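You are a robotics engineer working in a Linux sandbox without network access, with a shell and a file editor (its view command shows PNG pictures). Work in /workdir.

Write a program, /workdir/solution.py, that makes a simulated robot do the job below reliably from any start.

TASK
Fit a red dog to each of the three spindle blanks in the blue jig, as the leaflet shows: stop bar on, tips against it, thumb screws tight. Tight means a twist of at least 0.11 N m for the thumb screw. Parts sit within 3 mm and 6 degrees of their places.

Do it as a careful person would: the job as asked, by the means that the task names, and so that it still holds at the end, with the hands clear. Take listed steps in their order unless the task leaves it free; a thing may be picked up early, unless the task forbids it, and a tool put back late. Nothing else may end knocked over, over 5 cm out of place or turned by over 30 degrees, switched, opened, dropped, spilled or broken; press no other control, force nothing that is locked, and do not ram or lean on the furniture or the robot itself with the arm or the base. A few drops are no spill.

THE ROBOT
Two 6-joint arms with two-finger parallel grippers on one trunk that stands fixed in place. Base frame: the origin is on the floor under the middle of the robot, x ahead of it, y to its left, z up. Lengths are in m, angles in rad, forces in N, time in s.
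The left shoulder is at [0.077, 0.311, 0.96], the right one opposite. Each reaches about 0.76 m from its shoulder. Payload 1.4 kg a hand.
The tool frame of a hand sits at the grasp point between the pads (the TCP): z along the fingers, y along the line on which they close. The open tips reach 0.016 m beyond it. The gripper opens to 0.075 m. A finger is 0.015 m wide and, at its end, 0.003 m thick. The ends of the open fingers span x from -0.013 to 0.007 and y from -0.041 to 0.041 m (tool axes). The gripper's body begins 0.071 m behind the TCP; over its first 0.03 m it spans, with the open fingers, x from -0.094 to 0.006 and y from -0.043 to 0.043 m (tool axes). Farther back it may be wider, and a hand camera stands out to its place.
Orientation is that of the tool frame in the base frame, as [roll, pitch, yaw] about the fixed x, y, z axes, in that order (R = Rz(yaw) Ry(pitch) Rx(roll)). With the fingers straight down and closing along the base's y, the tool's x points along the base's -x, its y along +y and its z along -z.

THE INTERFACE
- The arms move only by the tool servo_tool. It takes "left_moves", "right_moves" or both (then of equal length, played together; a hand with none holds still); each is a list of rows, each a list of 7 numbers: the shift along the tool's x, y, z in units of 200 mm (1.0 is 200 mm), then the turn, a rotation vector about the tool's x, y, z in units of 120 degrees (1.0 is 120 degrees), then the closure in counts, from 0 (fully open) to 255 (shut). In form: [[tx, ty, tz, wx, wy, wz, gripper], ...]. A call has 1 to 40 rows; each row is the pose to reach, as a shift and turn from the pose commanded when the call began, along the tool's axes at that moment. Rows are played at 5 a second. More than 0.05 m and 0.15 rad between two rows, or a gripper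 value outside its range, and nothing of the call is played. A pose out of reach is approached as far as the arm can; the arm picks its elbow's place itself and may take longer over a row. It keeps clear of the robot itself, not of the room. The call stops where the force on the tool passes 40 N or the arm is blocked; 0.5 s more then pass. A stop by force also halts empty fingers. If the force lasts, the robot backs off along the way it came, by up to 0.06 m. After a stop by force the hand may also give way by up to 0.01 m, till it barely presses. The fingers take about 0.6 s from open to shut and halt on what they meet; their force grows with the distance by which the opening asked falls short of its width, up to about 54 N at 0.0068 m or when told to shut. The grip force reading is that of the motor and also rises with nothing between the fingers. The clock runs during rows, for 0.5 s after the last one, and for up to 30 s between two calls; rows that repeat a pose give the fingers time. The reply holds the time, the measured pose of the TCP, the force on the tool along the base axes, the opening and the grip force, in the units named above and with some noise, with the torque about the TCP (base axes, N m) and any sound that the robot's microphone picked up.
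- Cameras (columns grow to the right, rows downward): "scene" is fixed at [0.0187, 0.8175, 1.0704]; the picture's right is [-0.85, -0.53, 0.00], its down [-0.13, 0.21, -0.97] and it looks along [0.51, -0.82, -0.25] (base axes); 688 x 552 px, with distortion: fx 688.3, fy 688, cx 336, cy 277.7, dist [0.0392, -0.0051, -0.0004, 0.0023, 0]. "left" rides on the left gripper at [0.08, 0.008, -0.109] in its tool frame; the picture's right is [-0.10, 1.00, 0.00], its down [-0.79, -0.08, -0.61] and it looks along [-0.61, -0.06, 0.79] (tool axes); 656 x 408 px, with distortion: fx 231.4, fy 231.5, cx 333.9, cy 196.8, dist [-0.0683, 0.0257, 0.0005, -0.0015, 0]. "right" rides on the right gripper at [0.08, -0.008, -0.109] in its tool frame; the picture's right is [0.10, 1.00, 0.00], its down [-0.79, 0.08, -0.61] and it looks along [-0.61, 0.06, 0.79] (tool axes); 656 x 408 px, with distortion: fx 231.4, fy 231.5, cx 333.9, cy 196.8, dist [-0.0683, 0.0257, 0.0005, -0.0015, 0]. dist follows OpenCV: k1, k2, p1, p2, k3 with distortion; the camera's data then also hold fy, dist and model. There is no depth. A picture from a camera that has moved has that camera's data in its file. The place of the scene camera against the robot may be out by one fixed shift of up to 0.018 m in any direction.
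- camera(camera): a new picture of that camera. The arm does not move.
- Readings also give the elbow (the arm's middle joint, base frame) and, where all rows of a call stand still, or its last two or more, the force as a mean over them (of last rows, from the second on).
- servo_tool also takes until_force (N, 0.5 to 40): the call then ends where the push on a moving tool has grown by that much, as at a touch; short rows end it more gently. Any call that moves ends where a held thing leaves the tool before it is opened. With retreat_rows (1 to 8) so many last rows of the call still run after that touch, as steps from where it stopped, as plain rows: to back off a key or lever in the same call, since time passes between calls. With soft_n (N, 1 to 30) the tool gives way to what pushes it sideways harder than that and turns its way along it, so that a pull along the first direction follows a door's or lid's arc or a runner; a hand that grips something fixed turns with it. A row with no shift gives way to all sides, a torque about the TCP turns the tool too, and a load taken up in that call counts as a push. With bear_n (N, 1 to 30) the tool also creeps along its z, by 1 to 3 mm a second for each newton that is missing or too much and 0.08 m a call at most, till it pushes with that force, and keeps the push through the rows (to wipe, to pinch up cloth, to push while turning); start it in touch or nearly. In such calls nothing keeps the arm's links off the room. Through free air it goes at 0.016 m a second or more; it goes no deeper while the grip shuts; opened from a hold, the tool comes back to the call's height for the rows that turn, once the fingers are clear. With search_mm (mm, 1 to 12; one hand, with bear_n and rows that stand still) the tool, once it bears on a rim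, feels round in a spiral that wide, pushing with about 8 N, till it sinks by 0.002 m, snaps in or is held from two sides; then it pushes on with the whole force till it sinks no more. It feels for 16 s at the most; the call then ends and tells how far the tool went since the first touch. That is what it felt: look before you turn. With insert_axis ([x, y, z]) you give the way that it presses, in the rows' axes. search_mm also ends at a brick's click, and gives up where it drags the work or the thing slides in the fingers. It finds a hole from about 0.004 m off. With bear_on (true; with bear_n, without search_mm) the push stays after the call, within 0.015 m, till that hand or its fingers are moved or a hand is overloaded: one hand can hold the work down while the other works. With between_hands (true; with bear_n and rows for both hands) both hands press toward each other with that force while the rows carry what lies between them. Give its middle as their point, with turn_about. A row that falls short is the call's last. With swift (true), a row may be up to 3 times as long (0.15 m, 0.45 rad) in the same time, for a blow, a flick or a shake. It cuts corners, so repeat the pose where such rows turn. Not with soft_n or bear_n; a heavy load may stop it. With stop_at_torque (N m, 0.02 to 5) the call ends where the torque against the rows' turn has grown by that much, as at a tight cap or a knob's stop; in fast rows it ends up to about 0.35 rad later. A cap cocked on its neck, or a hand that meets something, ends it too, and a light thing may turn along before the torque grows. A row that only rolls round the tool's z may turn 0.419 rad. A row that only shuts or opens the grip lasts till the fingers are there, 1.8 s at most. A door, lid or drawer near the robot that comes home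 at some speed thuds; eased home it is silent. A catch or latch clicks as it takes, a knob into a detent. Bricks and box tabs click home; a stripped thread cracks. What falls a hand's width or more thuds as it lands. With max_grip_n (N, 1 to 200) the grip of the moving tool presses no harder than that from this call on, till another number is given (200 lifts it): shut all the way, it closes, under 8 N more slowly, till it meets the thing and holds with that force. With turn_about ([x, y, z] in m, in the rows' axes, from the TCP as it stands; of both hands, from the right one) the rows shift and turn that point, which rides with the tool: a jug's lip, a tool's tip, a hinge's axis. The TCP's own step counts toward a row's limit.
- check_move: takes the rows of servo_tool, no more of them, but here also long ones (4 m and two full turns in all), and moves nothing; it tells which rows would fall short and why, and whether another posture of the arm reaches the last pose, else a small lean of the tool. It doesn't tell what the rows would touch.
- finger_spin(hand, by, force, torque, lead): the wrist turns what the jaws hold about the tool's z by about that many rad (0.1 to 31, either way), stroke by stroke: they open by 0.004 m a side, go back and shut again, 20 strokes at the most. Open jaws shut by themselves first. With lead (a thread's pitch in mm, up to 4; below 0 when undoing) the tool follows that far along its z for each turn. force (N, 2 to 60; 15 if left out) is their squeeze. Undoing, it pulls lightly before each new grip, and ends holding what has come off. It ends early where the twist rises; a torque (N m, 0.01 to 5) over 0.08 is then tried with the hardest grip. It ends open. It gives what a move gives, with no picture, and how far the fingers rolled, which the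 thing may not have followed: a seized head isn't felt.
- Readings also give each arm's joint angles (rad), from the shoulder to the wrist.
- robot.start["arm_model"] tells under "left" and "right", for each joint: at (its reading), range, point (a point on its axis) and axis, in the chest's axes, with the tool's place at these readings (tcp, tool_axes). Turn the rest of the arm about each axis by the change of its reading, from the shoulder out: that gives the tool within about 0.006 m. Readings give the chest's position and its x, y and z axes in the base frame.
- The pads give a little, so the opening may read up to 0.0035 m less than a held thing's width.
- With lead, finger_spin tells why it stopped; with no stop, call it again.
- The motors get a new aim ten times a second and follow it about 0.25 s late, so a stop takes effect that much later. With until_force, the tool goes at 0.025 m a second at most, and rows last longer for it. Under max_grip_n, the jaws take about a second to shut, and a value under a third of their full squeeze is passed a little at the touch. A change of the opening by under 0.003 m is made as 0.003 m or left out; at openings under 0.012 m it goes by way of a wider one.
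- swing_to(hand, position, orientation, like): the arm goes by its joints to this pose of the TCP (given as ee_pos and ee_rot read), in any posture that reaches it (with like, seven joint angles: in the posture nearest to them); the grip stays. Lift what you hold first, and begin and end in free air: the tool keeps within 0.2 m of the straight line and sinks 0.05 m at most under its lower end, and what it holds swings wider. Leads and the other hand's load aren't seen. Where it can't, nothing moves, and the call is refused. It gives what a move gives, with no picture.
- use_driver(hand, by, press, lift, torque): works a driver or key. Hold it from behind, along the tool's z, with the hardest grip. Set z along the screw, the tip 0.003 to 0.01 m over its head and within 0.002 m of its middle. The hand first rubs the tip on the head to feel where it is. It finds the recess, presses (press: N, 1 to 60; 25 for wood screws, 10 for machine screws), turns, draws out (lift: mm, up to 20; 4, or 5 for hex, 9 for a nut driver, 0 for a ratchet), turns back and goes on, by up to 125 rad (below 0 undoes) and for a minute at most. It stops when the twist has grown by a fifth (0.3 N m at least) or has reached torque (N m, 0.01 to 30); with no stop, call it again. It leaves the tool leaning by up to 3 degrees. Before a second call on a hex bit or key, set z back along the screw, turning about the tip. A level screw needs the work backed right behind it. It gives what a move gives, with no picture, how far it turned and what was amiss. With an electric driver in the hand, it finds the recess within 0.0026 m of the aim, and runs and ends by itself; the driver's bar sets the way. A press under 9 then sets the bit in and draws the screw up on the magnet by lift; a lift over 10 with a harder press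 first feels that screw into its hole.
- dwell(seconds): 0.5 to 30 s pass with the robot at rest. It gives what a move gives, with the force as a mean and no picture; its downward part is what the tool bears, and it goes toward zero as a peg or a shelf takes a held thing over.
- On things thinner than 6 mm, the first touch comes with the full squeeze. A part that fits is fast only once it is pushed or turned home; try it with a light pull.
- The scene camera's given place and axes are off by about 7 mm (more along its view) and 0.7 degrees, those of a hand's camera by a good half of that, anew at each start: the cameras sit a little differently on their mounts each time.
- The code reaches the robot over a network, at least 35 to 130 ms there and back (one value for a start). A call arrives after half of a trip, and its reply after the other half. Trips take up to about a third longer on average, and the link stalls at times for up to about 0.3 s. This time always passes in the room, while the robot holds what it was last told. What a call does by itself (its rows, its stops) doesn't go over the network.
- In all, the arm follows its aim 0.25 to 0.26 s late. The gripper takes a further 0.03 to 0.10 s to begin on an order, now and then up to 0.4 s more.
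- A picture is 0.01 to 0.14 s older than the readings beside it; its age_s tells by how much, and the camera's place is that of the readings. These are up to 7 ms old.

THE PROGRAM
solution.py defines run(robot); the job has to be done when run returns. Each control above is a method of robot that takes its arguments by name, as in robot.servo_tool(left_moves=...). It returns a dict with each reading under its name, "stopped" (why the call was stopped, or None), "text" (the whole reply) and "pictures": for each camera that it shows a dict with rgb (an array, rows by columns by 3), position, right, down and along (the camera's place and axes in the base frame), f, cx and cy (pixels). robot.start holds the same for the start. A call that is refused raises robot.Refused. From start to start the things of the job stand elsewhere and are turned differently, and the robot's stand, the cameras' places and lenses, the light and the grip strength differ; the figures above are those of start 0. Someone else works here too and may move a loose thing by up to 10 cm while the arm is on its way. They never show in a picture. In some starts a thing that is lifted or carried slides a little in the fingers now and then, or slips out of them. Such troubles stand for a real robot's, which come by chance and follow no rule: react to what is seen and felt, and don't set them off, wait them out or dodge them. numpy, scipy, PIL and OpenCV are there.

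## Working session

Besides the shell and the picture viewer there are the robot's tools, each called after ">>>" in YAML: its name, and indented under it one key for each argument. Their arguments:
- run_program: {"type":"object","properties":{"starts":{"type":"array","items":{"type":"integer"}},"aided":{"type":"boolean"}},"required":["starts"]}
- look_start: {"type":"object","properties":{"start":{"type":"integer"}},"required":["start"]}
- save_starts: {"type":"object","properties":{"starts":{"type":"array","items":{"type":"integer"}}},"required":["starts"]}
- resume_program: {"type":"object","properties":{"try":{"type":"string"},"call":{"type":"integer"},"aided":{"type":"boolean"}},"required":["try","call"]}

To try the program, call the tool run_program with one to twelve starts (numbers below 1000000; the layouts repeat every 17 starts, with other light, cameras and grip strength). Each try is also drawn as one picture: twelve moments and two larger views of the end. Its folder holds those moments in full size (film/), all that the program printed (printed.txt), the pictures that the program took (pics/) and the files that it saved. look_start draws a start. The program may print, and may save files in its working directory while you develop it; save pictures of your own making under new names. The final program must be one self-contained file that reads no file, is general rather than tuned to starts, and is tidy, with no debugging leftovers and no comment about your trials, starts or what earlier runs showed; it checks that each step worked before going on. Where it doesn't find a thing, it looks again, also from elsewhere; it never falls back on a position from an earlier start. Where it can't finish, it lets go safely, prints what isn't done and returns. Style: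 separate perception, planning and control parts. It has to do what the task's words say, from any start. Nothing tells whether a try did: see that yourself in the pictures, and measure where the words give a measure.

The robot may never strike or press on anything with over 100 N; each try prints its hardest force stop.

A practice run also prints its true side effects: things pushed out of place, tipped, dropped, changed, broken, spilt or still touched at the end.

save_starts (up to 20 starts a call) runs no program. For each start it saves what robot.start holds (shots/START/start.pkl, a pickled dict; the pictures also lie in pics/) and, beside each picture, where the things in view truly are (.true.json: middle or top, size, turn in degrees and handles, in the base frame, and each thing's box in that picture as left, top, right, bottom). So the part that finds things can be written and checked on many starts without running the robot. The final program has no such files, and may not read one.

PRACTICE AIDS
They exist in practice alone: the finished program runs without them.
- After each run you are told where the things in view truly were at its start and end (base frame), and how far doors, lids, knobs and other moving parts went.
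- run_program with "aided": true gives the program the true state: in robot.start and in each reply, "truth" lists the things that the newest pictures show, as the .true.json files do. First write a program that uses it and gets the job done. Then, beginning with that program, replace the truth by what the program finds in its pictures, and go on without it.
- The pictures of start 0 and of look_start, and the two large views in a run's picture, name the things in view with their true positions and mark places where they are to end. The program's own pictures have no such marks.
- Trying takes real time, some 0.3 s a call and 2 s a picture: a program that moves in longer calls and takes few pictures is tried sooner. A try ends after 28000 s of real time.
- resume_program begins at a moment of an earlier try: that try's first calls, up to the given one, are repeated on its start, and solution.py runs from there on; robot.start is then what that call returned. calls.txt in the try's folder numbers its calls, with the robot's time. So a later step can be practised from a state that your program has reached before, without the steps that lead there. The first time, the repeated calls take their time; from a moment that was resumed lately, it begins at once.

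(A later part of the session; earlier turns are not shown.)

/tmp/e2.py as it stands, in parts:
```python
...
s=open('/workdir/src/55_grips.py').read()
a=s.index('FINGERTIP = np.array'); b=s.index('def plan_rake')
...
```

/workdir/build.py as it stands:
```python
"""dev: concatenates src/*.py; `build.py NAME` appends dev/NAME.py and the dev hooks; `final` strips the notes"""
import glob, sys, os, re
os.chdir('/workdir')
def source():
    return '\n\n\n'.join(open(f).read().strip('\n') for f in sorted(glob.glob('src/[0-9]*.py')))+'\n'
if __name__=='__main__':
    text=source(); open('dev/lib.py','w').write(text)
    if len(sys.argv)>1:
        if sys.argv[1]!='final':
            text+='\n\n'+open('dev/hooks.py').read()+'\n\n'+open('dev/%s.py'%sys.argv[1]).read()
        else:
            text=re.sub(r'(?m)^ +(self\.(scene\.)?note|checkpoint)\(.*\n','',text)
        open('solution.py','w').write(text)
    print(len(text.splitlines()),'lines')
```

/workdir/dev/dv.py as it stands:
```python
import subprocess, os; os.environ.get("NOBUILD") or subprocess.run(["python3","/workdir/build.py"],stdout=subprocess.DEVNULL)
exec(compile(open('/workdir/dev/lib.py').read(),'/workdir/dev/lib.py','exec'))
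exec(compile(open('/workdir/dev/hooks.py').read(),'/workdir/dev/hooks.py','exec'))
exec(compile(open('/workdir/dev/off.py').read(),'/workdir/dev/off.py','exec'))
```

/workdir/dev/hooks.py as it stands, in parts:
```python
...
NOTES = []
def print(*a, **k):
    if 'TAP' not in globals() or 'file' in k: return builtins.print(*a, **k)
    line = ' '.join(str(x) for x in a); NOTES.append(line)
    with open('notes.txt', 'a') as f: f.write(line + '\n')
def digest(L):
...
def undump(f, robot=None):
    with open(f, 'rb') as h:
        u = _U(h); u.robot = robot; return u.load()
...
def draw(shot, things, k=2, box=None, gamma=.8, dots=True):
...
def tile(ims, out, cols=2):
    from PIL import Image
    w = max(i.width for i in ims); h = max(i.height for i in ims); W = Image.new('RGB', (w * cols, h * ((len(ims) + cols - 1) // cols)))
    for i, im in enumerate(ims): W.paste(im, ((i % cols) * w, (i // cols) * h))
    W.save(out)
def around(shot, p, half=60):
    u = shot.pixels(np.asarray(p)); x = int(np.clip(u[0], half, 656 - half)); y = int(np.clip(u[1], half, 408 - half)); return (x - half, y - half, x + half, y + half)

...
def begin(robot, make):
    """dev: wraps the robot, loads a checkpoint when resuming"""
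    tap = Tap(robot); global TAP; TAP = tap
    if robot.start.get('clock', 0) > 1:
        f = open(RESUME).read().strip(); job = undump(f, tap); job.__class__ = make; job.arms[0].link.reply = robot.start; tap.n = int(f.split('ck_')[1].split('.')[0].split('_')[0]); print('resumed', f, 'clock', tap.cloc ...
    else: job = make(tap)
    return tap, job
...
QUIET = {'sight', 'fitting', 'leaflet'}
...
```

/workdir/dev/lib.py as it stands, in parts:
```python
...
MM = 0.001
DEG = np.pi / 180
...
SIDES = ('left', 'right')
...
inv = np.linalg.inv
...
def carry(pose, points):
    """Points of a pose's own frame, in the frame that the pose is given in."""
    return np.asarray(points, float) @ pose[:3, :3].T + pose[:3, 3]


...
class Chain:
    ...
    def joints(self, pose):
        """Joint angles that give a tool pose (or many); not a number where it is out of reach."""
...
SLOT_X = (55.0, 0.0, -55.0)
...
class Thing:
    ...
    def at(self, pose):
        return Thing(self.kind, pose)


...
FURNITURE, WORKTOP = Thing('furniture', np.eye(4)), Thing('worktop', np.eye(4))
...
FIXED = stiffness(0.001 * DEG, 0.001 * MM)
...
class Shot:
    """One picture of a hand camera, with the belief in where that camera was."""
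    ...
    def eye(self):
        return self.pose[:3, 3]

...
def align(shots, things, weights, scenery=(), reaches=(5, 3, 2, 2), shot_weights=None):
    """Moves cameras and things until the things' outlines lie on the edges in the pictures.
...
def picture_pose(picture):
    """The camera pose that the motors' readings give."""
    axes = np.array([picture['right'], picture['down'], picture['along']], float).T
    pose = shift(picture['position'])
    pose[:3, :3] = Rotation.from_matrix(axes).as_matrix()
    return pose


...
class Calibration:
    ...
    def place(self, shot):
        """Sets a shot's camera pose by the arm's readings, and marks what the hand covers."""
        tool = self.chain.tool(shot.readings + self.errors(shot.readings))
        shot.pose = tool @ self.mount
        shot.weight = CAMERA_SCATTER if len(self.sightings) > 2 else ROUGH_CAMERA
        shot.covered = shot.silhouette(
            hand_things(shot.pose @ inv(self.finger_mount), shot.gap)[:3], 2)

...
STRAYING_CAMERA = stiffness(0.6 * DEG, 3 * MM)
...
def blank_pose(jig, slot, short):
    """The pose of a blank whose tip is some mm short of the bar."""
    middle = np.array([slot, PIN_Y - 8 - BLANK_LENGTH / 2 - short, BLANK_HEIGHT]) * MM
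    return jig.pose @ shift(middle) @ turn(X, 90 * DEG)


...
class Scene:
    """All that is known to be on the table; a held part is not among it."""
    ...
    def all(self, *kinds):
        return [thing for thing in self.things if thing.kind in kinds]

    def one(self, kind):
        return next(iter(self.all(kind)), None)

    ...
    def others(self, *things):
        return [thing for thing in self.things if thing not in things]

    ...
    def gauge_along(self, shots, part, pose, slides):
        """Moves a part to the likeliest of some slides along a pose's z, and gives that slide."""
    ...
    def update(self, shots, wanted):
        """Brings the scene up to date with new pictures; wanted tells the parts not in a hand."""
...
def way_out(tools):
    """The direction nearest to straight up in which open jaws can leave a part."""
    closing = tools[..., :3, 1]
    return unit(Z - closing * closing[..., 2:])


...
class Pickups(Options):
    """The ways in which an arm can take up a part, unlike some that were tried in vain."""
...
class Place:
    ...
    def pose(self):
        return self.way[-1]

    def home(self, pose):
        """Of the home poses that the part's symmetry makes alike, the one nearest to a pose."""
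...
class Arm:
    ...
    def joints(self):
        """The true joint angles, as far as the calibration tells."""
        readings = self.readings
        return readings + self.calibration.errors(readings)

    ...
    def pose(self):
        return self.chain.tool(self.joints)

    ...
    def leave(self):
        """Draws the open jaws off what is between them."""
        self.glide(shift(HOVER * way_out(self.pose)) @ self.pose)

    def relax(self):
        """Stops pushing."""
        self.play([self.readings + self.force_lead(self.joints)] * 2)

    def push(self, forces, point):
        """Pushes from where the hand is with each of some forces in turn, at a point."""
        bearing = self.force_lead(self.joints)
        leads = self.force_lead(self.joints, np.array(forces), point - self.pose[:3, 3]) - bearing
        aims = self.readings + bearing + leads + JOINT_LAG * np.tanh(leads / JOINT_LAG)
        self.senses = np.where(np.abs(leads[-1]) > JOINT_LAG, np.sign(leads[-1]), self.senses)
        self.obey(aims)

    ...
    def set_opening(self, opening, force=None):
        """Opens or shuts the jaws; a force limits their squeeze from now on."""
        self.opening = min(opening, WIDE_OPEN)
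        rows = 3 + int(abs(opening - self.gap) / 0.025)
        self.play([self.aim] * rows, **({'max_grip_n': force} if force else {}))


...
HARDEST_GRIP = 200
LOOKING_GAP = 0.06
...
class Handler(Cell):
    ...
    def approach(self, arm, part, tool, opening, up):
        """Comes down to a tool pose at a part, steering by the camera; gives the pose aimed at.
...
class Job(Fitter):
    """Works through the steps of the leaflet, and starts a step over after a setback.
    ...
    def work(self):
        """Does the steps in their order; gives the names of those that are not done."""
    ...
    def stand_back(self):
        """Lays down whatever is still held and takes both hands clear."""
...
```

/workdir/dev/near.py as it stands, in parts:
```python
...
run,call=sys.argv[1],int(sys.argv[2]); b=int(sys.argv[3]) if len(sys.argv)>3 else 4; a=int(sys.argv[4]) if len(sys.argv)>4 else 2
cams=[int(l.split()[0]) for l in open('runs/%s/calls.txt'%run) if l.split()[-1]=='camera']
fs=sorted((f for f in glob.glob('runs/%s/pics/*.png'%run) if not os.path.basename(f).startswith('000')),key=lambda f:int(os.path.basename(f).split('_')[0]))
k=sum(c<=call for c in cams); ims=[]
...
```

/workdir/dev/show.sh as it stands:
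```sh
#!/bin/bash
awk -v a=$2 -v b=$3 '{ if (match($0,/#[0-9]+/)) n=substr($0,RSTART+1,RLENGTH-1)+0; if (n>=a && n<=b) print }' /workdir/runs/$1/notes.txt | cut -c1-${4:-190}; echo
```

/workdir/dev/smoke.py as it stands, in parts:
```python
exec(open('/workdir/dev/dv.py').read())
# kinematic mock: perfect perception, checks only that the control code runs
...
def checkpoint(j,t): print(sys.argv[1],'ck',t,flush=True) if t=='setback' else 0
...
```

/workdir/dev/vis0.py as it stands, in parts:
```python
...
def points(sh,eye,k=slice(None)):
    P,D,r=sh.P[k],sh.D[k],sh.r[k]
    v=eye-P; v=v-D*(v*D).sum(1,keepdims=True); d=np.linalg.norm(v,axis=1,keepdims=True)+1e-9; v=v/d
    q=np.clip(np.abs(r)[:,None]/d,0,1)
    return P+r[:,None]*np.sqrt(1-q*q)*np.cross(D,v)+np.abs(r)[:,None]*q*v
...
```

```bash
cd /workdir && cat > dev/x_pull2.py <<'E'
def show(tag):
    r = TAP._r.camera(camera='scene'); TAP.shots.append(None); t = r['truth']; t = t['things'] if isinstance(t, dict) else t
    builtins.print(tag, *['%s %s y%.0f t%.0f |' % (x['name'][:7], [round(c * 1e3) for c in x['centre']], x['yaw'], x['tilt']) for x in t if x['centre'][0] > .56 and abs(x['centre'][1]) < .1 and x['name'][:3] in ('spi', 'car', 'thu')])
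_loosen = Job.loosen
def _l(s, *a):
    show('before loosen'); _loosen(s, *a); show('loosened')
Job.loosen = _l
def run(robot):
    tap, job = begin(robot, Job); QUIET.update(('locate', 'track'))
    try:
        job.screws = {SLOT_X[0]: [s for s in job.scene.all('screw') if s.seated][0]}
        blank = job.blanks[SLOT_X[0]]; arm = job.arms[1]
        obstacles = job.scene.others(blank) + [FURNITURE]
        p = Pickups(arm.calibration.chain, blank, obstacles)
        best = None
        for n in np.argsort(p.bounds):
            if abs(p.grips.points[n][2] - 0.059) < 1e-4 and p.best(n) and (best is None or p.bounds[n] < p.bounds[best]): best = n
        tool, opening = p.best(best)
        job.approach(arm, blank, tool, opening, way_out(tool))
        arm.set_opening(0, HARDEST_GRIP)
        out = blank.pose[:3, 2]
        for f in (1, 2):
            arm.push([f * out] * 4, arm.pose[:3, 3])
        arm.relax(); arm.set_opening(0.025); arm.leave(); show('pulled')
        undone = job.work(); job.stand_back(); checkpoint(job, 'end'); builtins.print(digest(NOTES)[-1100:], undone)
    except Exception: builtins.print(traceback.format_exc()[-900:])
E
python3 build.py x_pull2
```

```text
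3319 lines
```

>>> resume_program:
  try: "044_start63"
  call: 671
  aided: true

```text
start 63: the program ran to its end; ended at 2155 s after 438 calls; force stops 1, the hardest at 40 N; side effects: none; picture: runs/049_start63/film.png
truly, at the start (base frame, m): stop bar middle [0.658, 0.179, 0.761], turned 49.0 degrees; carrier dog middle [0.55, 0.235, 0.784], turned -90.0 degrees; spindle blank middle [0.444, -0.319, 0.77], turned 176.0 degrees; carrier dog middle [0.55, 0.175, 0.784], turned -90.0 degrees; spindle blank middle [0.493, -0.309, 0.77], turned 102.0 degrees; carrier dog middle [0.55, 0.115, 0.784], turned -90.0 degrees; spindle blank middle [0.542, -0.298, 0.77], turned 28.0 degrees; thumb screw middle [0.462, 0.308, 0.751], turned -12.0 degrees; thumb screw middle [0.406, 0.212, 0.751], turned -170.0 degrees; thumb screw middle [0.427, 0.134, 0.751], turned 114.0 degrees; blank board middle [0.493, -0.309, 0.755], turned -78.0 degrees; dog board middle [0.55, 0.175, 0.763], turned -90.0 degrees
truly, at the end (base frame, m): stop bar middle [0.54, 0.014, 0.795], turned 89.0 degrees; carrier dog middle [0.595, -0.012, 0.785], turned -93.0 degrees; spindle blank middle [0.485, -0.063, 0.798], turned 0.0 degrees; carrier dog middle [0.485, -0.012, 0.785], turned -93.0 degrees; spindle blank middle [0.54, -0.064, 0.798], turned 0.0 degrees; carrier dog middle [0.54, -0.012, 0.785], turned -93.0 degrees; spindle blank middle [0.595, -0.066, 0.798], turned 0.0 degrees; thumb screw middle [0.54, -0.012, 0.82], turned -55.0 degrees; thumb screw middle [0.595, -0.012, 0.82], turned 102.0 degrees; thumb screw middle [0.485, -0.012, 0.82], turned -145.0 degrees; blank board middle [0.494, -0.309, 0.755], turned -78.0 degrees
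pulled carrier [595, -12, 785] y-93 t0 | spindle [595, -66, 798] y0 t90 | thumb s [595, -12, 820] y102 t0 |
.. s-0.8 T27:0.02/0.04 T27:0.23/0.25 mscrew@898 . !![#938 servo_tool: stopped in row 2 (left hand): the force on the tool passed its limit at 40 N (the readings are from after the stop); the commanded p !!near thumb screw: the left arm was stopped (stopped in row 2 (left hand): the force on the tool passed its limit at 40 N (the readings are from after @939
 . s-0.2 T27:0.27/0.25 nscrew@1086 s0.8 s-0.5 s-0.5 tips_against_the_bar@1107 end@1108 []
```

```bash
cd /workdir && python3 build.py x_all >/dev/null; dev/show.sh 049_start63 898 975 | cut -c1-330 | head -40; ls runs/049_start63/tr_9[0-6]*.jpg; grep -n -E '^9(2|3|4)[0-9] ' runs/049_start63/moves.txt | awk '{printf "%s arm%s stride %s force %s  q:", $1,$2,$3,$4; for(i=6;i<=11;i++) printf " %.2f",$i; printf "  err mm:"; for(i=30;i<=32;i++) printf " %.1f",$i*1000; print ""}'
```

```text
#906 adopt screw 0.696 375 [413.5 127.3 751.2] rpy [-52.1  89.6 151.1]
#906 plan left 2.365 True [8.4 0.  3.5] rpy [180. -60. 180.] (0.56 0.62 2.03 0.2 1.98 0.9)
#923 approach rot [ 0.16  0.18 -0.51] mm [-2.1  -2.46  1.36]
#924 gap 0.0205 0.022 rot [ 0.1   0.03 -0.58] mm [-1.8  -2.47  1.45]
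#926 hold ((0.91 53) (0.86 42) (0.77 53) (0.79 53)) rot [-0.43  0.67 -0.73] mm [ 0.33 -0.11 -0.37]
#937 tip miss [-1.39  1.14 -3.45] [-0.8  0.6  0. ] (1 1.09 1.33 0.51 2.71 -1.7)
   [#938 servo_tool: stopped in row 2 (left hand): the force on the tool passed its limit at 40 N (the readings are from after the stop); the commanded pose is now the measured one]
near thumb screw: the left arm was stopped (stopped in row 2 (left hand): the force on the tool passed its limit at 40 N (the readings are from after the stop); the commanded pose is now the
checkpoint 939 setback clock 1781.2 cpu 37
#944 hold ((0.87 77) (0.83 75) (0.83 75) (0.79 39)) rot [-0.11 -2.59 -0.24] mm [1.76 0.57 1.4 ]
#945 hold ((0.8 74) (0.79 75) (0.86 74) (0.83 75)) rot [-0.15  3.56 -0.36] mm [-1.38 -0.14  2.32]
#956 tip miss [ 0.53 -0.49 -6.49] [-0.8  0.6  0. ] (1.01 1.09 1.37 0.44 2.72 -1.71)
#962 confirm screw True rot [1.64 2.24 0.  ] mm [ 0.15  0.21 -0.32]
#968 pushed rot [-0.96  0.17 -0.09] mm [-0.62  2.13  0.25] [-2.7 -1.8  0. ]

runs/049_start63/tr_909.jpg
runs/049_start63/tr_911.jpg
runs/049_start63/tr_933.jpg
runs/049_start63/tr_937.jpg
runs/049_start63/tr_952.jpg
runs/049_start63/tr_956.jpg
runs/049_start63/tr_962.jpg
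96:920 arm0 stride 0.006 force 0.0  q: 0.55 0.63 2.00 0.23 1.97 0.90  err mm: -1.4 -1.3 1.0
97:922 arm0 stride 0.006 force 0.0  q: 0.55 0.63 2.00 0.23 1.97 0.90  err mm: -1.7 -1.1 1.0
98:925 arm0 stride 0.006 force 0.0  q: 0.56 0.53 1.97 0.35 1.97 0.90  err mm: -0.1 -0.5 -0.1
99:927 arm0 stride 0.035 force 0.0  q: 0.98 1.04 1.21 0.79 2.58 -1.71  err mm: -0.3 0.1 -1.6
100:929 arm1 stride 0.035 force 0.0  q: 0.01 0.87 1.08 0.92 0.96 -0.16  err mm: -0.6 -0.5 -1.0
101:931 arm0 stride 0.004 force 0.0  q: 0.99 1.02 1.34 0.57 2.63 -1.70  err mm: -0.4 0.2 -1.8
102:934 arm0 stride 0.003 force 0.0  q: 1.00 1.08 1.34 0.48 2.72 -1.71  err mm: -0.4 -0.1 -0.3
103:941 arm1 stride 0.035 force 0.0  q: -0.51 0.05 1.71 1.39 1.58 -0.51  err mm: -0.5 0.4 0.5
104:943 arm0 stride 0.006 force 0.0  q: 1.00 1.02 1.32 0.61 2.70 -1.73  err mm: 0.3 1.5 -7.1
105:946 arm0 stride 0.035 force 0.0  q: 1.00 1.06 1.23 0.76 2.65 -1.69  err mm: 1.8 -0.6 3.5
106:948 arm1 stride 0.035 force 0.0  q: -0.03 0.45 1.65 0.26 0.66 -0.75  err mm: 0.2 0.0 0.7
```

```bash
cd /workdir && grep -n '#938' runs/049_start63/notes.txt | cut -c1-500; python3 - <<'E'
import cv2,numpy as np
ims=[cv2.imread('runs/049_start63/tr_%d.jpg'%n) for n in (933,937,956)]
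cv2.imwrite('/tmp/a.png',np.vstack(ims))
E
grep -l "passed its limit" runs/0[34]*/notes.txt; grep -h "passed its limit" runs/0[34]*/notes.txt | grep '^ *\[' | cut -c1-120
```

```text
65:   [#938 servo_tool: stopped in row 2 (left hand): the force on the tool passed its limit at 40 N (the readings are from after the stop); the commanded pose is now the measured one]
runs/042_start47/notes.txt
runs/042_start51/notes.txt
runs/049_start63/notes.txt
   [#673 servo_tool: stops so far: 1, the hardest at 40 N | stopped in row 7 (left hand): the force on the tool passed i
   [#618 servo_tool: stops so far: 1, the hardest at 40 N | stopped in row 3 (left hand): the force on the tool passed i
   [#938 servo_tool: stopped in row 2 (left hand): the force on the tool passed its limit at 40 N (the readings are from
```

View /tmp/a.png

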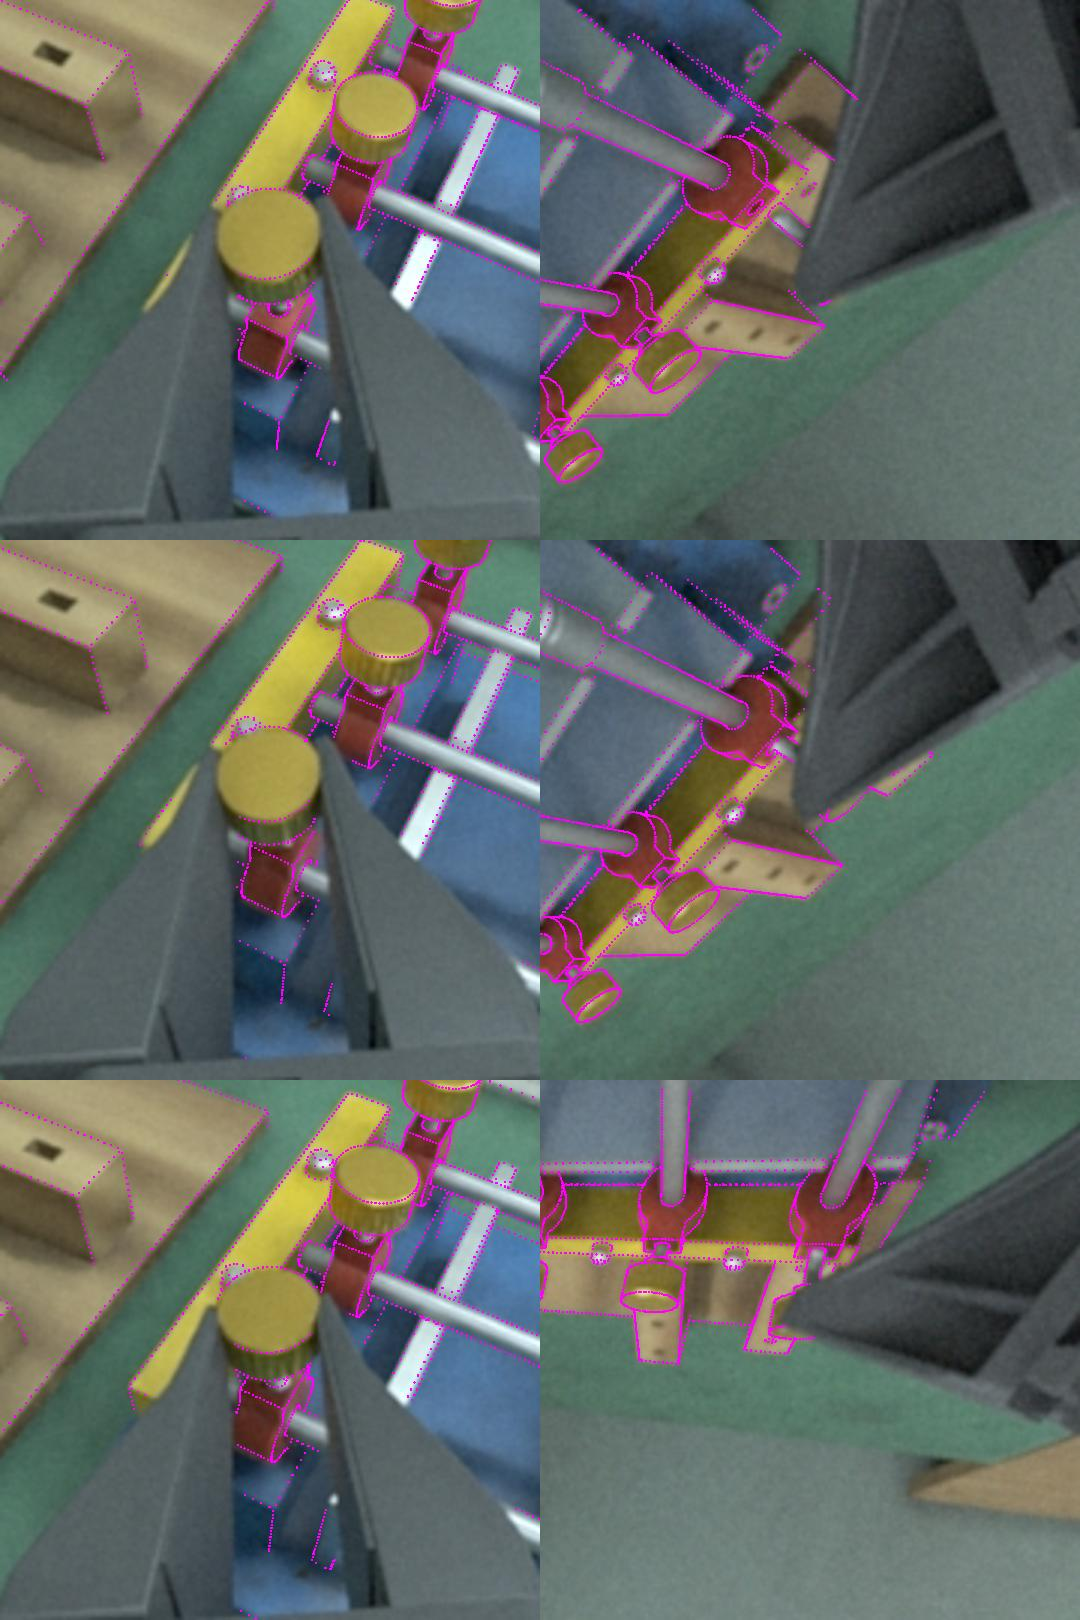

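```bash
cd /workdir && dev/show.sh 042_start47 645 700 | cut -c1-200 | head -14; dev/show.sh 042_start51 590 650 | cut -c1-200 | head -14; for r in runs/04[2349]_start*; do grep -h -E 'tip miss|confirm screw|confirm dog' $r/notes.txt | awk -v r=$(basename $r) '/tip miss/{l=$0} /confirm screw/{print r, l}'; done | sed 's/[][]/ /g' | awk '{print $1,$2,$5,$6,$7,$15}' | sort -k5 -n | awk '{printf "%s;  ", $0; if (NR%4==0) print ""}'
```

```text
#651 tip miss [-4.98 -1.27 -0.22] [-0.88  0.48  0.  ] (0.18 1.16 1.22 0.45 0.37 1.76)
#659 tip miss [-1.2   0.12 -0.15] [-0.98 -0.2   0.  ] (0.18 1.13 1.21 0.52 0.46 1.72)
#667 tip miss [-2.32  0.58 -0.14] [-0.36  0.93  0.  ] (0.16 1.21 1.13 0.57 0.32 1.77)
   [#673 servo_tool: stops so far: 1, the hardest at 40 N | stopped in row 7 (left hand): the force on the tool passed its limit at 40 N (the readings are from after the stop); the commanded
middle thumb screw: the left arm was stopped (stopped in row 7 (left hand): the force on the tool passed its limit at 40 N (the readings are from after the stop); the commanded pose is now t
checkpoint 674 setback clock 1332.2 cpu 270
#679 hold ((0.68 71) (0.93 81) (0.93 81) (0.87 52)) rot [-0.27 -5.65 -0.63] mm [ 0.66 -0.52  3.76]
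#680 hold ((0.92 80) (0.91 79) (0.88 80) (0.85 80)) rot [-0.05 -0.29 -0.13] mm [ 0.14 -0.06 -0.26]
#680 aside
#692 adopt screw 0.6667 351 [354.6 100.8 751.4] rpy [  -4.1   88.3 -138.1]
#692 plan left 0.8099 True [-6.6  0.   6.2] rpy [180.  54. 180.] (0.98 0.82 1.9 0.57 2.14 -1.32)

#594 adopt screw 0.7587 373 [350.7 363.9 752.9] rpy [ -26.1   89.5 -159.8]
#594 plan left 2.474 True [8.4 0.  3.5] rpy [180. -60. 180.] (-0.12 0.35 2.53 -0.13 1.89 0.6)
#603 approach rot [-0.11  0.22  0.22] mm [-0.54  1.    0.7 ]
#604 gap 0.0207 0.022 rot [-0.09  0.08  0.27] mm [-0.03  1.03  0.77]
#606 hold ((0.93 57) (0.76 66) (0.93 57) (0.89 65)) rot [-0.12  0.25 -0.2 ] mm [-0.05 -0.   -0.91]
#617 tip miss [-0.84  0.42 -0.95] [-0.93  0.36  0.  ] (0.05 1.23 1.1 0.53 0.4 1.76)
   [#618 servo_tool: stops so far: 1, the hardest at 40 N | stopped in row 3 (left hand): the force on the tool passed its limit at 40 N (the readings are from after the stop); the commanded
far thumb screw: the left arm was stopped (stopped in row 3 (left hand): the force on the tool passed its limit at 40 N (the readings are from after the stop); the commanded pose is now the 
checkpoint 619 setback clock 1409.0 cpu 501
#624 hold ((0.81 32) (0.88 80) (0.89 81) (0.75 52)) rot [-0.06 -3.86 -0.04] mm [ 1.08 -0.23  4.39]
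#625 hold ((0.92 79) (0.94 79) (0.89 79) (0.89 80)) rot [-0.3   0.64 -0.77] mm [ 0.49  0.02 -0.67]
#625 aside
#637 adopt screw 0.6991 381 [335.8  59.5 751.5] rpy [138.   89.9   1.2]
#637 adopt screw 0.7108 325 [365.7 188.5 751.8] rpy [ 19.7  89.8 126.9]
044_start62 #414 -3.32 0.28 -8.1 2.3;  042_start44 #861 -0.88 0.83 -7.74 2.14;  042_start40 #502 -1.05 2.01 -7.54 0.98;  044_start70 #730 0.6 -0.02 -7.35 1;  
042_start40 #714 -0.14 0.31 -7.31 0.86;  042_start41 #922 -0.94 -2.49 -7.3 0.85;  044_start64 #492 1.51 0.5 -7.24 0.72;  043_start60 #901 -1.05 0.96 -7.13 0.79;  
044_start66 #893 -0.61 1.95 -7.08 0.44;  043_start58 #473 -1.09 1.21 -7.05 0.96;  044_start65 #890 -0.84 -0.18 -7.04 1.02;  044_start64 #743 0.28 1.89 -7.01 0.48;  
043_start54 #683 0.43 1.42 -6.96 0.54;  044_start65 #682 -0.96 0.34 -6.94 1.02;  042_start46 #469 -0.7 1.19 -6.93 1.03;  042_start49 #679 0.11 2.83 -6.93 0.54;  
043_start58 #904 -0.44 -0.31 -6.93 1.07;  044_start71 #719 -0.72 2.14 -6.92 0.42;  042_start45 #682 -0.84 1.61 -6.88 0.57;  042_start42 #502 0.91 0.25 -6.85 1.13;  
043_start56 #454 -0.59 1.71 -6.85 0.51;  043_start57 #747 -0.81 0.53 -6.83 1;  044_start71 #496 -0.7 0. -6.8 1.44;  042_start51 #1186 -0.42 -0.47 -6.75 0.94;  
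043_start55 #678 -0.79 0.62 -6.75 1.14;  044_start70 #441 -0.17 1.04 -6.75 0.95;  042_start48 #458 -0.77 0.52 -6.72 1.2;  042_start46 #852 1.1 1.64 -6.61 1.09;  
042_start41 #722 -1.2 -0.64 -6.6 0.87;  042_start42 #721 0.02 2.1 -6.6 0.95;  042_start45 #969 0.28 0.87 -6.58 1.22;  042_start51 #676 -1.02 1.36 -6.58 0.82;  
042_start48 #681 -0.4 -1.59 -6.57 1.04;  044_start68 #1044 -0.35 0.22 -6.57 0.98;  044_start64 #960 0.68 1.43 -6.55 0.98;  042_start45 #502 -0.4 -0.12 -6.5 0.81;  
049_start63 #956 0.53 -0.49 -6.49 2.72;  042_start47 #747 -1.14 2.04 -6.47 0.88;  044_start63 #718 -1.06 0.76 -6.46 1.22;  044_start71 #905 -1.43 1.48 -6.44 0.97;  
044_start67 #1095 -0.61 -0.55 -6.43 1.19;  043_start55 #849 -0.71 -0.14 -6.37 2.59;  043_start57 #947 -1.56 1.91 -6.35 0.86;  043_start59 #1050 -1.35 0.43 -6.3 1.05;  
043_start56 #895 0.44 -0.6 -6.23 1.04;  044_start69 #929 0.42 0.17 -6.2 0.45;  042_start46 #1031 1.11 2.12 -6.19 0.63;  043_start59 #586 -1.37 -0.9 -6.17 0.96;  
043_start53 #690 0.53 -0.13 -6.1 0.73;  043_start52 #484 0.24 0.94 -6.09 0.86;  043_start56 #690 1.14 0.44 -5.97 1.13;  043_start61 #660 -0.98 0.11 -5.92 1.35;  
044_start66 #708 -0.4 2.46 -5.91 0.49;  043_start61 #839 -1.19 -1.08 -5.89 2.55;  042_start41 #481 -0.77 2.89 -5.81 0.93;  043_start60 #716 0.25 -1.06 -5.81 0.82;  
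042_start47 #427 1.91 -2.42 -5.67 0.91;  044_start69 #743 1.38 -0.5 -5.64 0.87;  044_start63 #490 1.42 -0.34 -5.6 1.1;  044_start63 #921 -2.21 -0.36 -5.6 2.65;  
042_start49 #433 -0.14 0.77 -5.44 1.22;  043_start58 #709 1.24 0.86 -5.43 1.2;  042_start42 #908 0.71 4.45 -5.34 0.63;  043_start52 #704 -0.12 -1.34 -5.1 0.98;  
043_start55 #452 -0.98 -1.04 -4.94 0.66;  044_start67 #864 -2.11 -0.38 -4.87 2.27;  044_start70 #954 0.37 -1.35 -4.71 1.09;  043_start52 #902 -0.22 2.15 -4.67 0.37;  
042_start40 #935 -1.43 0.43 -4.65 0.95;  043_start53 #932 -1.29 0.67 -4.54 1.13;  043_start60 #526 -1.05 1.51 -4.47 0.87;  043_start61 #453 3.23 3.04 -4.39 2.18;  
043_start57 #505 -1.53 1.81 -4.34 0.93;  043_start59 #855 -1.44 1.48 -4.33 1.38;  044_start67 #627 -0.65 1.18 -4.33 0.97;  042_start44 #444 2.89 -1.56 -4.22 1.41;  
043_start54 #860 1.35 2.87 -4.19 1.03;  042_start47 #973 -1.26 0.91 -3.84 0.69;  044_start62 #834 -1.52 0.59 -3.69 0.7;  044_start68 #506 -1.15 -0.95 -3.58 0.99;  
042_start48 #936 0.4 1.43 -3.43 1.01;  044_start66 #430 -1.31 1.97 -3.43 0.98;  044_start68 #749 -0.78 1.31 -3.42 0.85;  043_start54 #467 -1.51 -0.16 -3.13 0.87;  
044_start62 #630 -1.86 0.44 -3.01 0.97;  044_start65 #440 -1.26 0.77 -2.76 1.45;  044_start69 #489 -1.04 0.52 -2.67 0.98;  049_start63 #733 -1. 1.48 -2.65 1.23;  
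042_start44 #658 -1.08 -0.56 -2.02 2.65;  042_start51 #966 0.64 -0.42 -1.01 0.83;  043_start53 #1097 -0.1 0.62 -0.93 0.99;  
```

```bash
cd /workdir && cat dev/off.py; cat src/35_calibration.py; cat runs/049_start63/pics/$(ls runs/049_start63/pics | grep right.json | tail -1); grep -E 'short' runs/049_start63/notes.txt; head -3 runs/049_start63/calls.txt; tail -2 runs/049_start63/calls.txt
```

```text
def load_raw(n):
    raw,mounts=pickle.load(open('/workdir/data/%s.pkl'%n,'rb'))
    S=[]
    for r in raw:
        s=Shot(r,r['side'],r['joints'],r['gap'],[Thing(*b) for b in r['by']]); s.truth=r['truth']; S.append(s)
    return S,{k:Calibration(k,m) for k,m in mounts.items()}
def truth_of(S):
    th={}
    for s in S:
        for t in s.truth or []: th[(t['name'],tuple(np.round(t['centre'],2)))]=t
    return list(th.values())
NAMES={'bar':'stop bar','dog':'carrier dog','blank':'spindle blank','screw':'thumb screw','dog board':'dog board','blank board':'blank board','leaflet':'dog fitting leaflet'}
def gauge(scene,T):
    A=[];B=[]
    for k in ('dog board','blank board'):
        m=scene.one(k); t=[t for t in T if t['name']==k]
        if m and t: A.append(m.pose[:2,3]); B.append(t[0]['centre'][:2])
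    A=np.array(A);B=np.array(B)
    if len(A)<2: return turn(Z,-heading(scene.one('jig').pose[:3,0]))
    a=heading(B[1]-B[0])-heading(A[1]-A[0]); G=turn(Z,a); G[:2,3]=B.mean(0)-G[:2,:2]@A.mean(0); return G
def compare(scene,T,only=None,tol=None):
    G=gauge(scene,T); out=[]
    for t in scene.things:
        if t.kind=='jig' or (only and t.kind not in only): continue
        c=[x for x in T if x['name']==NAMES[t.kind]]
        if not c: out.append('%s ?'%t.kind); continue
        m=carry(G,t.middle); x=min(c,key=lambda x:norm(m-x['centre'])); P=G@t.pose
        e=(m-x['centre'])*1000; tilt=np.degrees(angle_between(P[:3,2],Z))
        if t.kind=='bar': tilt=min(tilt,180-tilt)
        yaw=(np.degrees(heading(P[:3,0]))-x['yaw']+90*(t.kind=='leaflet')*-1+180)%360-180
        if t.kind=='bar': yaw=(yaw+90)%180-90
        if t.kind in('screw','blank'): yaw=0
        if tol is None or norm(e)>tol or abs(tilt-x['tilt'])>tol*2 or abs(yaw)>tol*2: out.append('%s %s yaw %.1f tilt %.0f/%d'%(t.kind,e.round(1),yaw,tilt,x['tilt']))
    return out
def plot(series, size=(520, 340), title=''):
    """series: list of (x, y, colour, line)"""
    from PIL import Image, ImageDraw
    im = Image.new('RGB', size, 'white'); d = ImageDraw.Draw(im)
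    xs = np.concatenate([np.asarray(s[0], float) for s in series]); ys = np.concatenate([np.asarray(s[1], float) for s in series])
    x0, x1, y0, y1 = xs.min(), xs.max() + 1e-9, ys.min(), ys.max() + 1e-9
    P = lambda x, y: (40 + (x - x0) / (x1 - x0) * (size[0] - 50), size[1] - 20 - (y - y0) / (y1 - y0) * (size[1] - 35))
    def ticks(a, b):
        st = 10 ** np.floor(np.log10((b - a) / 4)); st *= [k for k in (1, 2, 5, 10) if (b - a) / (st * k) < 10][0]
        return np.arange(np.ceil(a / st) * st, b, st)
    for t in ticks(x0, x1): d.line([P(t, y0), P(t, y1)], fill='#888' if abs(t) < 1e-9 else '#ddd'); d.text((P(t, y0)[0] - 5, size[1] - 15), '%g' % round(t, 6), fill='black')
    for t in ticks(y0, y1): d.line([P(x0, t), P(x1, t)], fill='#888' if abs(t) < 1e-9 else '#ddd'); d.text((2, P(x0, t)[1] - 5), '%g' % round(t, 6), fill='black')
    for x, y, c, line in series:
        pts = [P(a, b) for a, b in zip(x, y)]
        if line: d.line(pts, fill=c)
        for a, b in pts: d.ellipse([a - 2, b - 2, a + 2, b + 2], fill=c)
    d.text((50, 2), title, fill='black'); return im
# ======================================================================================
# Perception: where the hands and their cameras truly are
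# ======================================================================================

def picture_pose(picture):
    """The camera pose that the motors' readings give."""
    axes = np.array([picture['right'], picture['down'], picture['along']], float).T
    pose = shift(picture['position'])
    pose[:3, :3] = Rotation.from_matrix(axes).as_matrix()
    return pose


def read_pose(reply, side):
    """The tool pose that the motors' readings give."""
    pose = shift(reply[side + '_ee_pos'])
    pose[:3, :3] = Rotation.from_euler('xyz', reply[side + '_ee_rot']).as_matrix()
    return pose


# How well a camera's pose is known by the readings, before and after the calibration.
ROUGH_CAMERA = stiffness(3 * DEG, 12 * MM)
CAMERA_SCATTER = stiffness(0.3 * DEG, 1.2 * MM)

# The joints give under the arm's weight (rad per N m, beyond the usual torques), and the trunk
# may stand askew (roll, pitch, rise). The spreads tell how far the calibration may move these.
USUAL_TORQUES = np.array([0, 9, 5, 0, 0, 0])
USUAL_SAG = np.array([0, 1, 0.3, 7, 7, 1]) / 1000
SAG_SPREAD = np.array([0.1, 1, 2, 6, 10, 10]) / 1000
TRUNK_SPREAD = np.array([0.5 * DEG, 0.8 * DEG, 3 * MM])


class Calibration:
    """How one arm's true joints differ from its readings, and the true seat of its camera."""

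    def __init__(self, side, given_mount):
        self.side, self.given_mount = side, given_mount
        self.ideal = self.chain = Chain(side)
        self.mount = self.finger_mount = given_mount
        self.mount_weight = stiffness(0.5 * DEG, 6 * MM)
        self.sag, self.sightings = USUAL_SAG, []

    def errors(self, joints):
        """What has to be added to the readings in a posture, or in many."""
        return self.chain.offsets + self.sag * (self.ideal.weight_torques(joints) - USUAL_TORQUES)

    def place(self, shot):
        """Sets a shot's camera pose by the arm's readings, and marks what the hand covers."""
        tool = self.chain.tool(shot.readings + self.errors(shot.readings))
        shot.pose = tool @ self.mount
        shot.weight = CAMERA_SCATTER if len(self.sightings) > 2 else ROUGH_CAMERA
        shot.covered = shot.silhouette(
            hand_things(shot.pose @ inv(self.finger_mount), shot.gap)[:3], 2)

    def fit_mount(self, shots):
        """Finds the camera's seat from the edges of the fingers; tells how well they matched."""
        best = None
        for offset in grid((-5, 0, 5), (-5, 0, 5), (-8, 0, 8)) * MM:
            mount, weight, match = self.given_mount @ shift(offset), self.mount_weight, 0
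            for shot in shots:
                shot.pose, shot.covered = mount, np.zeros_like(shot.covered)
                fingers = hand_things(np.eye(4), shot.gap)[:2]
                fit = align([shot], fingers, [FIXED] * 2, shot_weights=[weight])
                mount, weight, match = fit.poses[0], fit.weights[0], match + fit.match.mean()
            if best is None or match > best[0]:
                best = match, mount, weight
        match, self.finger_mount, self.mount_weight = best
        self.mount = self.finger_mount
        return match / len(shots)


@dataclass
class Sighting:
    """A thing that lies on the table as a camera saw it, and the weight of that view."""
    readings: np.ndarray
    mark: Thing
    seen: np.ndarray
    weight: np.ndarray


def root(*weights):
    """What scales a twist to standard deviations, under several independent errors."""
    return np.linalg.cholesky(inv(sum(inv(weight) for weight in weights))).T


def calibrate(calibrations):
    """Fits trunk, sag, joint offsets, camera seats and the sighted things to all sightings."""
    marks = list({id(s.mark): s.mark for c in calibrations for s in c.sightings}.values())
    starts = [mark.pose for mark in marks]
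    roots = [np.array([root(s.weight, CAMERA_SCATTER) for s in c.sightings]) for c in calibrations]
    seats = [inv(root(c.mount_weight, stiffness(0.1 * DEG, 0.3 * MM))) for c in calibrations]

    def adopt(values):
        """Sets all unknowns from their values, which count in standard deviations."""
        trunk, sag, arms, places = np.split(values, [3, 9, 33])
        roll, pitch, rise = trunk * TRUNK_SPREAD
        for c, own, seat in zip(calibrations, arms.reshape(2, 12), seats):
            c.chain = Chain(c.side, shift(rise * Z) @ turn([roll, pitch, 0]), own[:6] * 2.5 * DEG)
            c.sag = USUAL_SAG + sag * SAG_SPREAD
            c.mount = nudge(c.finger_mount, seat @ own[6:])
        for mark, start, (yaw, x, y) in zip(marks, starts, 0.1 * places.reshape(-1, 3)):
            mark.pose = nudge(start, np.r_[0, 0, yaw, x, y, 0])

    def residuals(values):
        """The values themselves, and how far each camera then is from where it saw itself."""
        adopt(values)
        rows = [values]
        for c, own_roots in zip(calibrations, roots):
            if c.sightings:
                readings = np.array([s.readings for s in c.sightings])
                views = c.chain.tool(readings + c.errors(readings)) @ c.mount
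                seen = np.array([s.mark.pose @ inv(s.seen) for s in c.sightings])
                rows.append((own_roots @ twist_between(seen, views)[..., None]).ravel())
        return np.concatenate(rows)

    values = np.zeros(33 + 3 * len(marks))
    for k in range(10):
        misfit = residuals(values)
        if k % 4 == 0:
            nearby = values + 1e-4 * np.eye(len(values))
            slopes = (np.array([residuals(each) for each in nearby]) - misfit) / 1e-4
        trust = 1 / np.hypot(1, misfit / 2 * (k > 1))
        values = values - np.linalg.solve(slopes * trust @ slopes.T, slopes * trust @ misfit)
    adopt(values)
{"position": [0.4606, -0.2828, 0.9353], "right": [-0.4613, 0.7813, 0.4204], "down": [0.5129, -0.1518, 0.8449], "along": [0.724, 0.6055, -0.3307], "f": 231.4, "cx": 333.9, "cy": 196.8, "fy": 231.5, "dist": [-0.0683, 0.0257, 0.0005, -0.0015, 0], "model": "radial", "age_s": 0.038}#753 short -0.00075
#976 short -0.00025
#1093 short 0.00075
#1100 short -0.0005
#1107 short -0.0005
1 2.0 s servo_tool
2 3.0 s swing_to
3 5.8 s servo_tool
1108 2150.9 s camera
1109 2155.2 s servo_tool
```

```bash
cd /workdir && cat > /tmp/g1.py <<'E'
exec(open('/workdir/dev/dv.py').read())
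import glob,json
Scene.note=lambda *a:None
def shots_of(run,job,calls):
    allc=[int(l.split()[0]) for l in open('runs/%s/calls.txt'%run) if l.split()[-1]=='camera']
    fs=sorted((f for f in glob.glob('runs/%s/pics/*.png'%run) if not os.path.basename(f).startswith('000')),key=lambda f:int(os.path.basename(f).split('_')[0]))
    allc=allc[-len(fs):]; out=[]
    for c in calls:
        k=max(i for i,x in enumerate(allc) if x<=c) if c>0 else k+c
        f=fs[k]; p=json.load(open(f[:-3]+'json')); p['rgb']=cv2.imread(f)[...,::-1].copy()
        side='left' if 'left' in f else 'right'; arm=job.arms[SIDES.index(side)]
        readings=arm.ideal.joints(picture_pose(p)@inv(arm.calibration.given_mount))
        s=Shot(p,arm.balance,side,readings,LOOKING_GAP,[]); arm.calibration.place(s); out.append(s)
    return out
def cases(run):
    L=open('runs/%s/notes.txt'%run).read().split('\n'); pend=[]
    for l in L:
        m=re.match(r'#(\d+) short (\S+)',l)
        if m: pend.append((int(m[1]),float(m[2])))
        m=re.match(r'checkpoint (\d+) (far|middle|near)_(\S+)',l)
        if m and pend:
            job=undump(glob.glob('runs/%s/ck_%s_%s*'%(run,m[1],m[2]))[0]); n,old=pend[-1]; pend=[]
            yield run,n,old,job,SLOT_X[('far','middle','near').index(m[2])]
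def estimates(job,shots,slot,view=None):
    sc=job.scene; blank=job.blanks[slot]; home=blank_pose(sc.one('jig'),slot,0); blank.seated=False
    a=sc.gauge_along(shots,blank,home,np.arange(-2,20,.25)*MM)
    ax=home[:3,2]; W=np.zeros((6,6)); W[:3,:3]=np.eye(3)/(0.3*DEG)**2; W[3:,3:]=(np.eye(3)-np.outer(ax,ax))/(0.4*MM)**2+np.outer(ax,ax)/(3*MM)**2
    fb=align(shots,[blank],[W],sc.others(blank),(3,2,2),[FIXED]*2); b=(fb.poses[-1]-home)[:3,3]@ax
    marks=[sc.one('jig')]
    fc=align(shots,marks+[blank],[FIXED,W],sc.others(blank,*marks),(3,2,2),[STRAYING_CAMERA]*2); c=(fc.poses[-1]-home)[:3,3]@ax
    single=[(align([s],[blank],[W],sc.others(blank),(3,2,2),[FIXED]).poses[-1]-home)[:3,3]@ax for s in shots]
    if view: tile([draw(s,sc.others(blank)+[blank.at(home)],6,around(s,carry(home,z*MM*Z),45)) for s in shots for z in (57,-62)],view,2)
    blank.pose,blank.seated=home,True
    return np.array([a,b,c,*single])*1e3
if __name__=='__main__' or 1:
  if sys.argv[1]=='special':
    job=undump('runs/049_start63/ck_1108_end.pkl'); print(estimates(job,shots_of('049_start63',job,[1093,-1]),55.,'/tmp/a.png'))
    job=undump('runs/044_start63/ck_1069_end.pkl'); print(estimates(job,shots_of('044_start63',job,[941,-1]),55.))
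  elif sys.argv[1]!='lib':
    for run in sys.argv[1:]:
        for run,n,old,job,slot in cases(run): print('R',run,n,slot,'%.2f'%(old*1e3),*estimates(job,shots_of(run,job,[n,-1]),slot).round(2),flush=True)
E
python3 /tmp/g1.py special; cat par.sh
```

```text
[1.25 1.41 1.39 1.42 1.26]
[4.5  4.4  4.34 4.6  4.34]
#!/bin/bash
# par.sh script args...: two workers
export OMP_NUM_THREADS=1 OPENBLAS_NUM_THREADS=1
s=$1; shift; python3 /workdir/build.py >/dev/null
printf '%s\n' "$@" | NOBUILD=1 xargs -P2 -n1 python3 $s 2>&1 | sed 's/np.float64//g'
```

View /tmp/a.png

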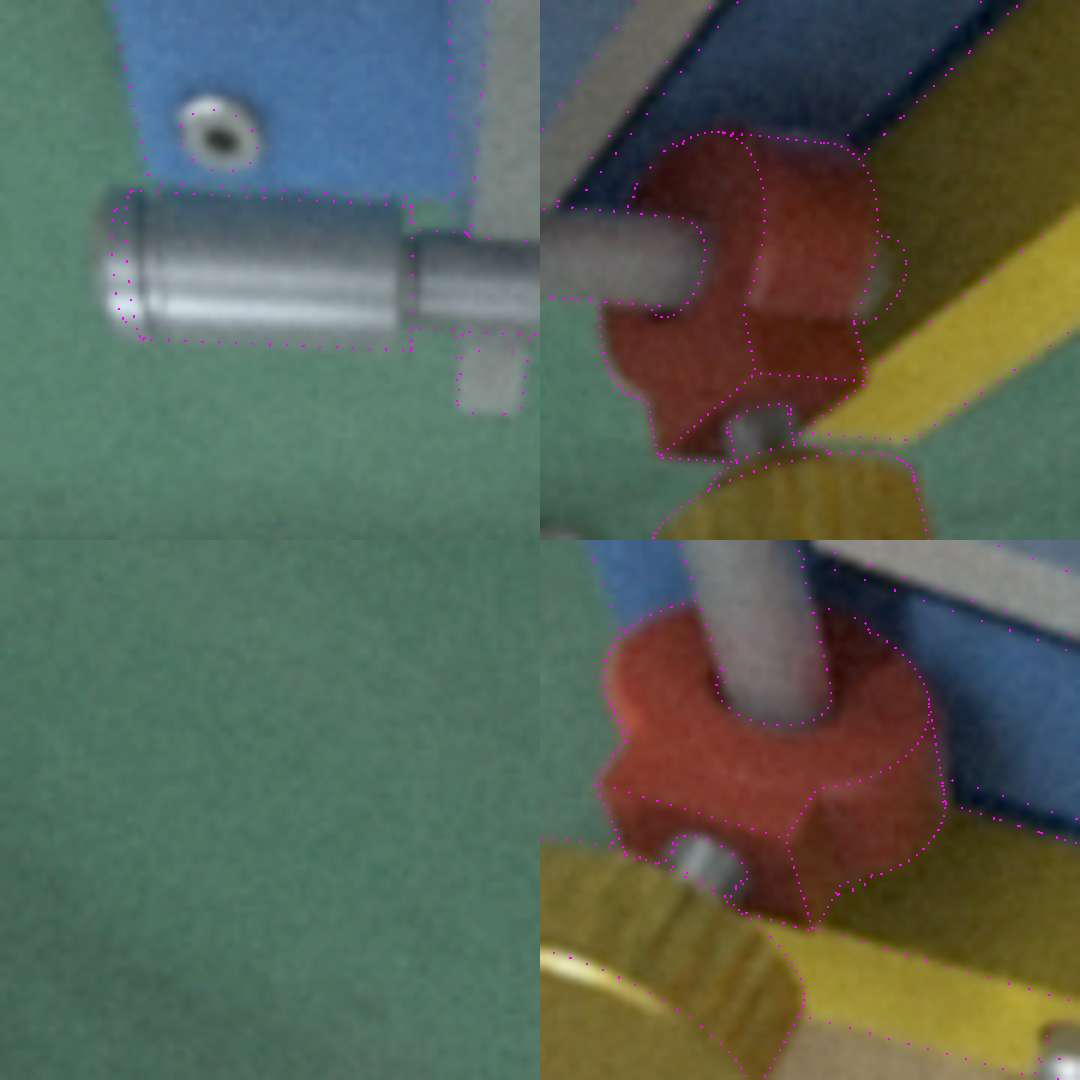

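```bash
cd /workdir && ./par.sh /tmp/g1.py $(ls runs | grep -E '^04[34]_') > /tmp/g1.out; grep -v '^R' /tmp/g1.out | head; python3 - <<'E'
import numpy as np
R=[l.split() for l in open('/tmp/g1.out') if l.startswith('R')]
A=np.array([[float(x) for x in r[3:]] for r in R]); np.set_printoptions(precision=2,suppress=True)
print('online A B C s1 s2')
for s in (55,0,-55):
    a=A[A[:,0]==s,1:]; print(s,len(a),'mean',a.mean(0),'sd',a.std(0),'max',a.max(0),'min',a.min(0))
for r in R:
    if max(float(x) for x in r[4:8])>0.3: print(*r)
E
```

```text
online A B C s1 s2
55 40 mean [-0.81 -0.81 -0.93 -0.93 -0.91 -1.04] sd [0.48 0.47 0.36 0.33 0.36 0.39] max [ 1.    1.   -0.03 -0.16 -0.07 -0.17] min [-1.5  -1.5  -1.59 -1.59 -1.69 -1.58]
0 40 mean [-0.53 -0.53 -0.67 -0.63 -0.64 -0.78] sd [0.4  0.42 0.25 0.22 0.31 0.26] max [ 0.75  0.75 -0.23 -0.12 -0.03 -0.32] min [-1.25 -1.25 -1.19 -1.03 -1.26 -1.35]
-55 40 mean [-0.54 -0.55 -0.78 -0.76 -0.7  -0.91] sd [0.4  0.37 0.33 0.3  0.39 0.29] max [ 0.25  0.25 -0.24 -0.31 -0.18 -0.24] min [-1.5  -1.5  -1.32 -1.25 -1.37 -1.38]
R 043_start56 424 55.0 1.00 1.0 -0.03 -0.16 -0.07 -0.17
R 043_start60 337 0.0 0.75 0.75 -0.96 -0.92 -0.88 -0.94
```

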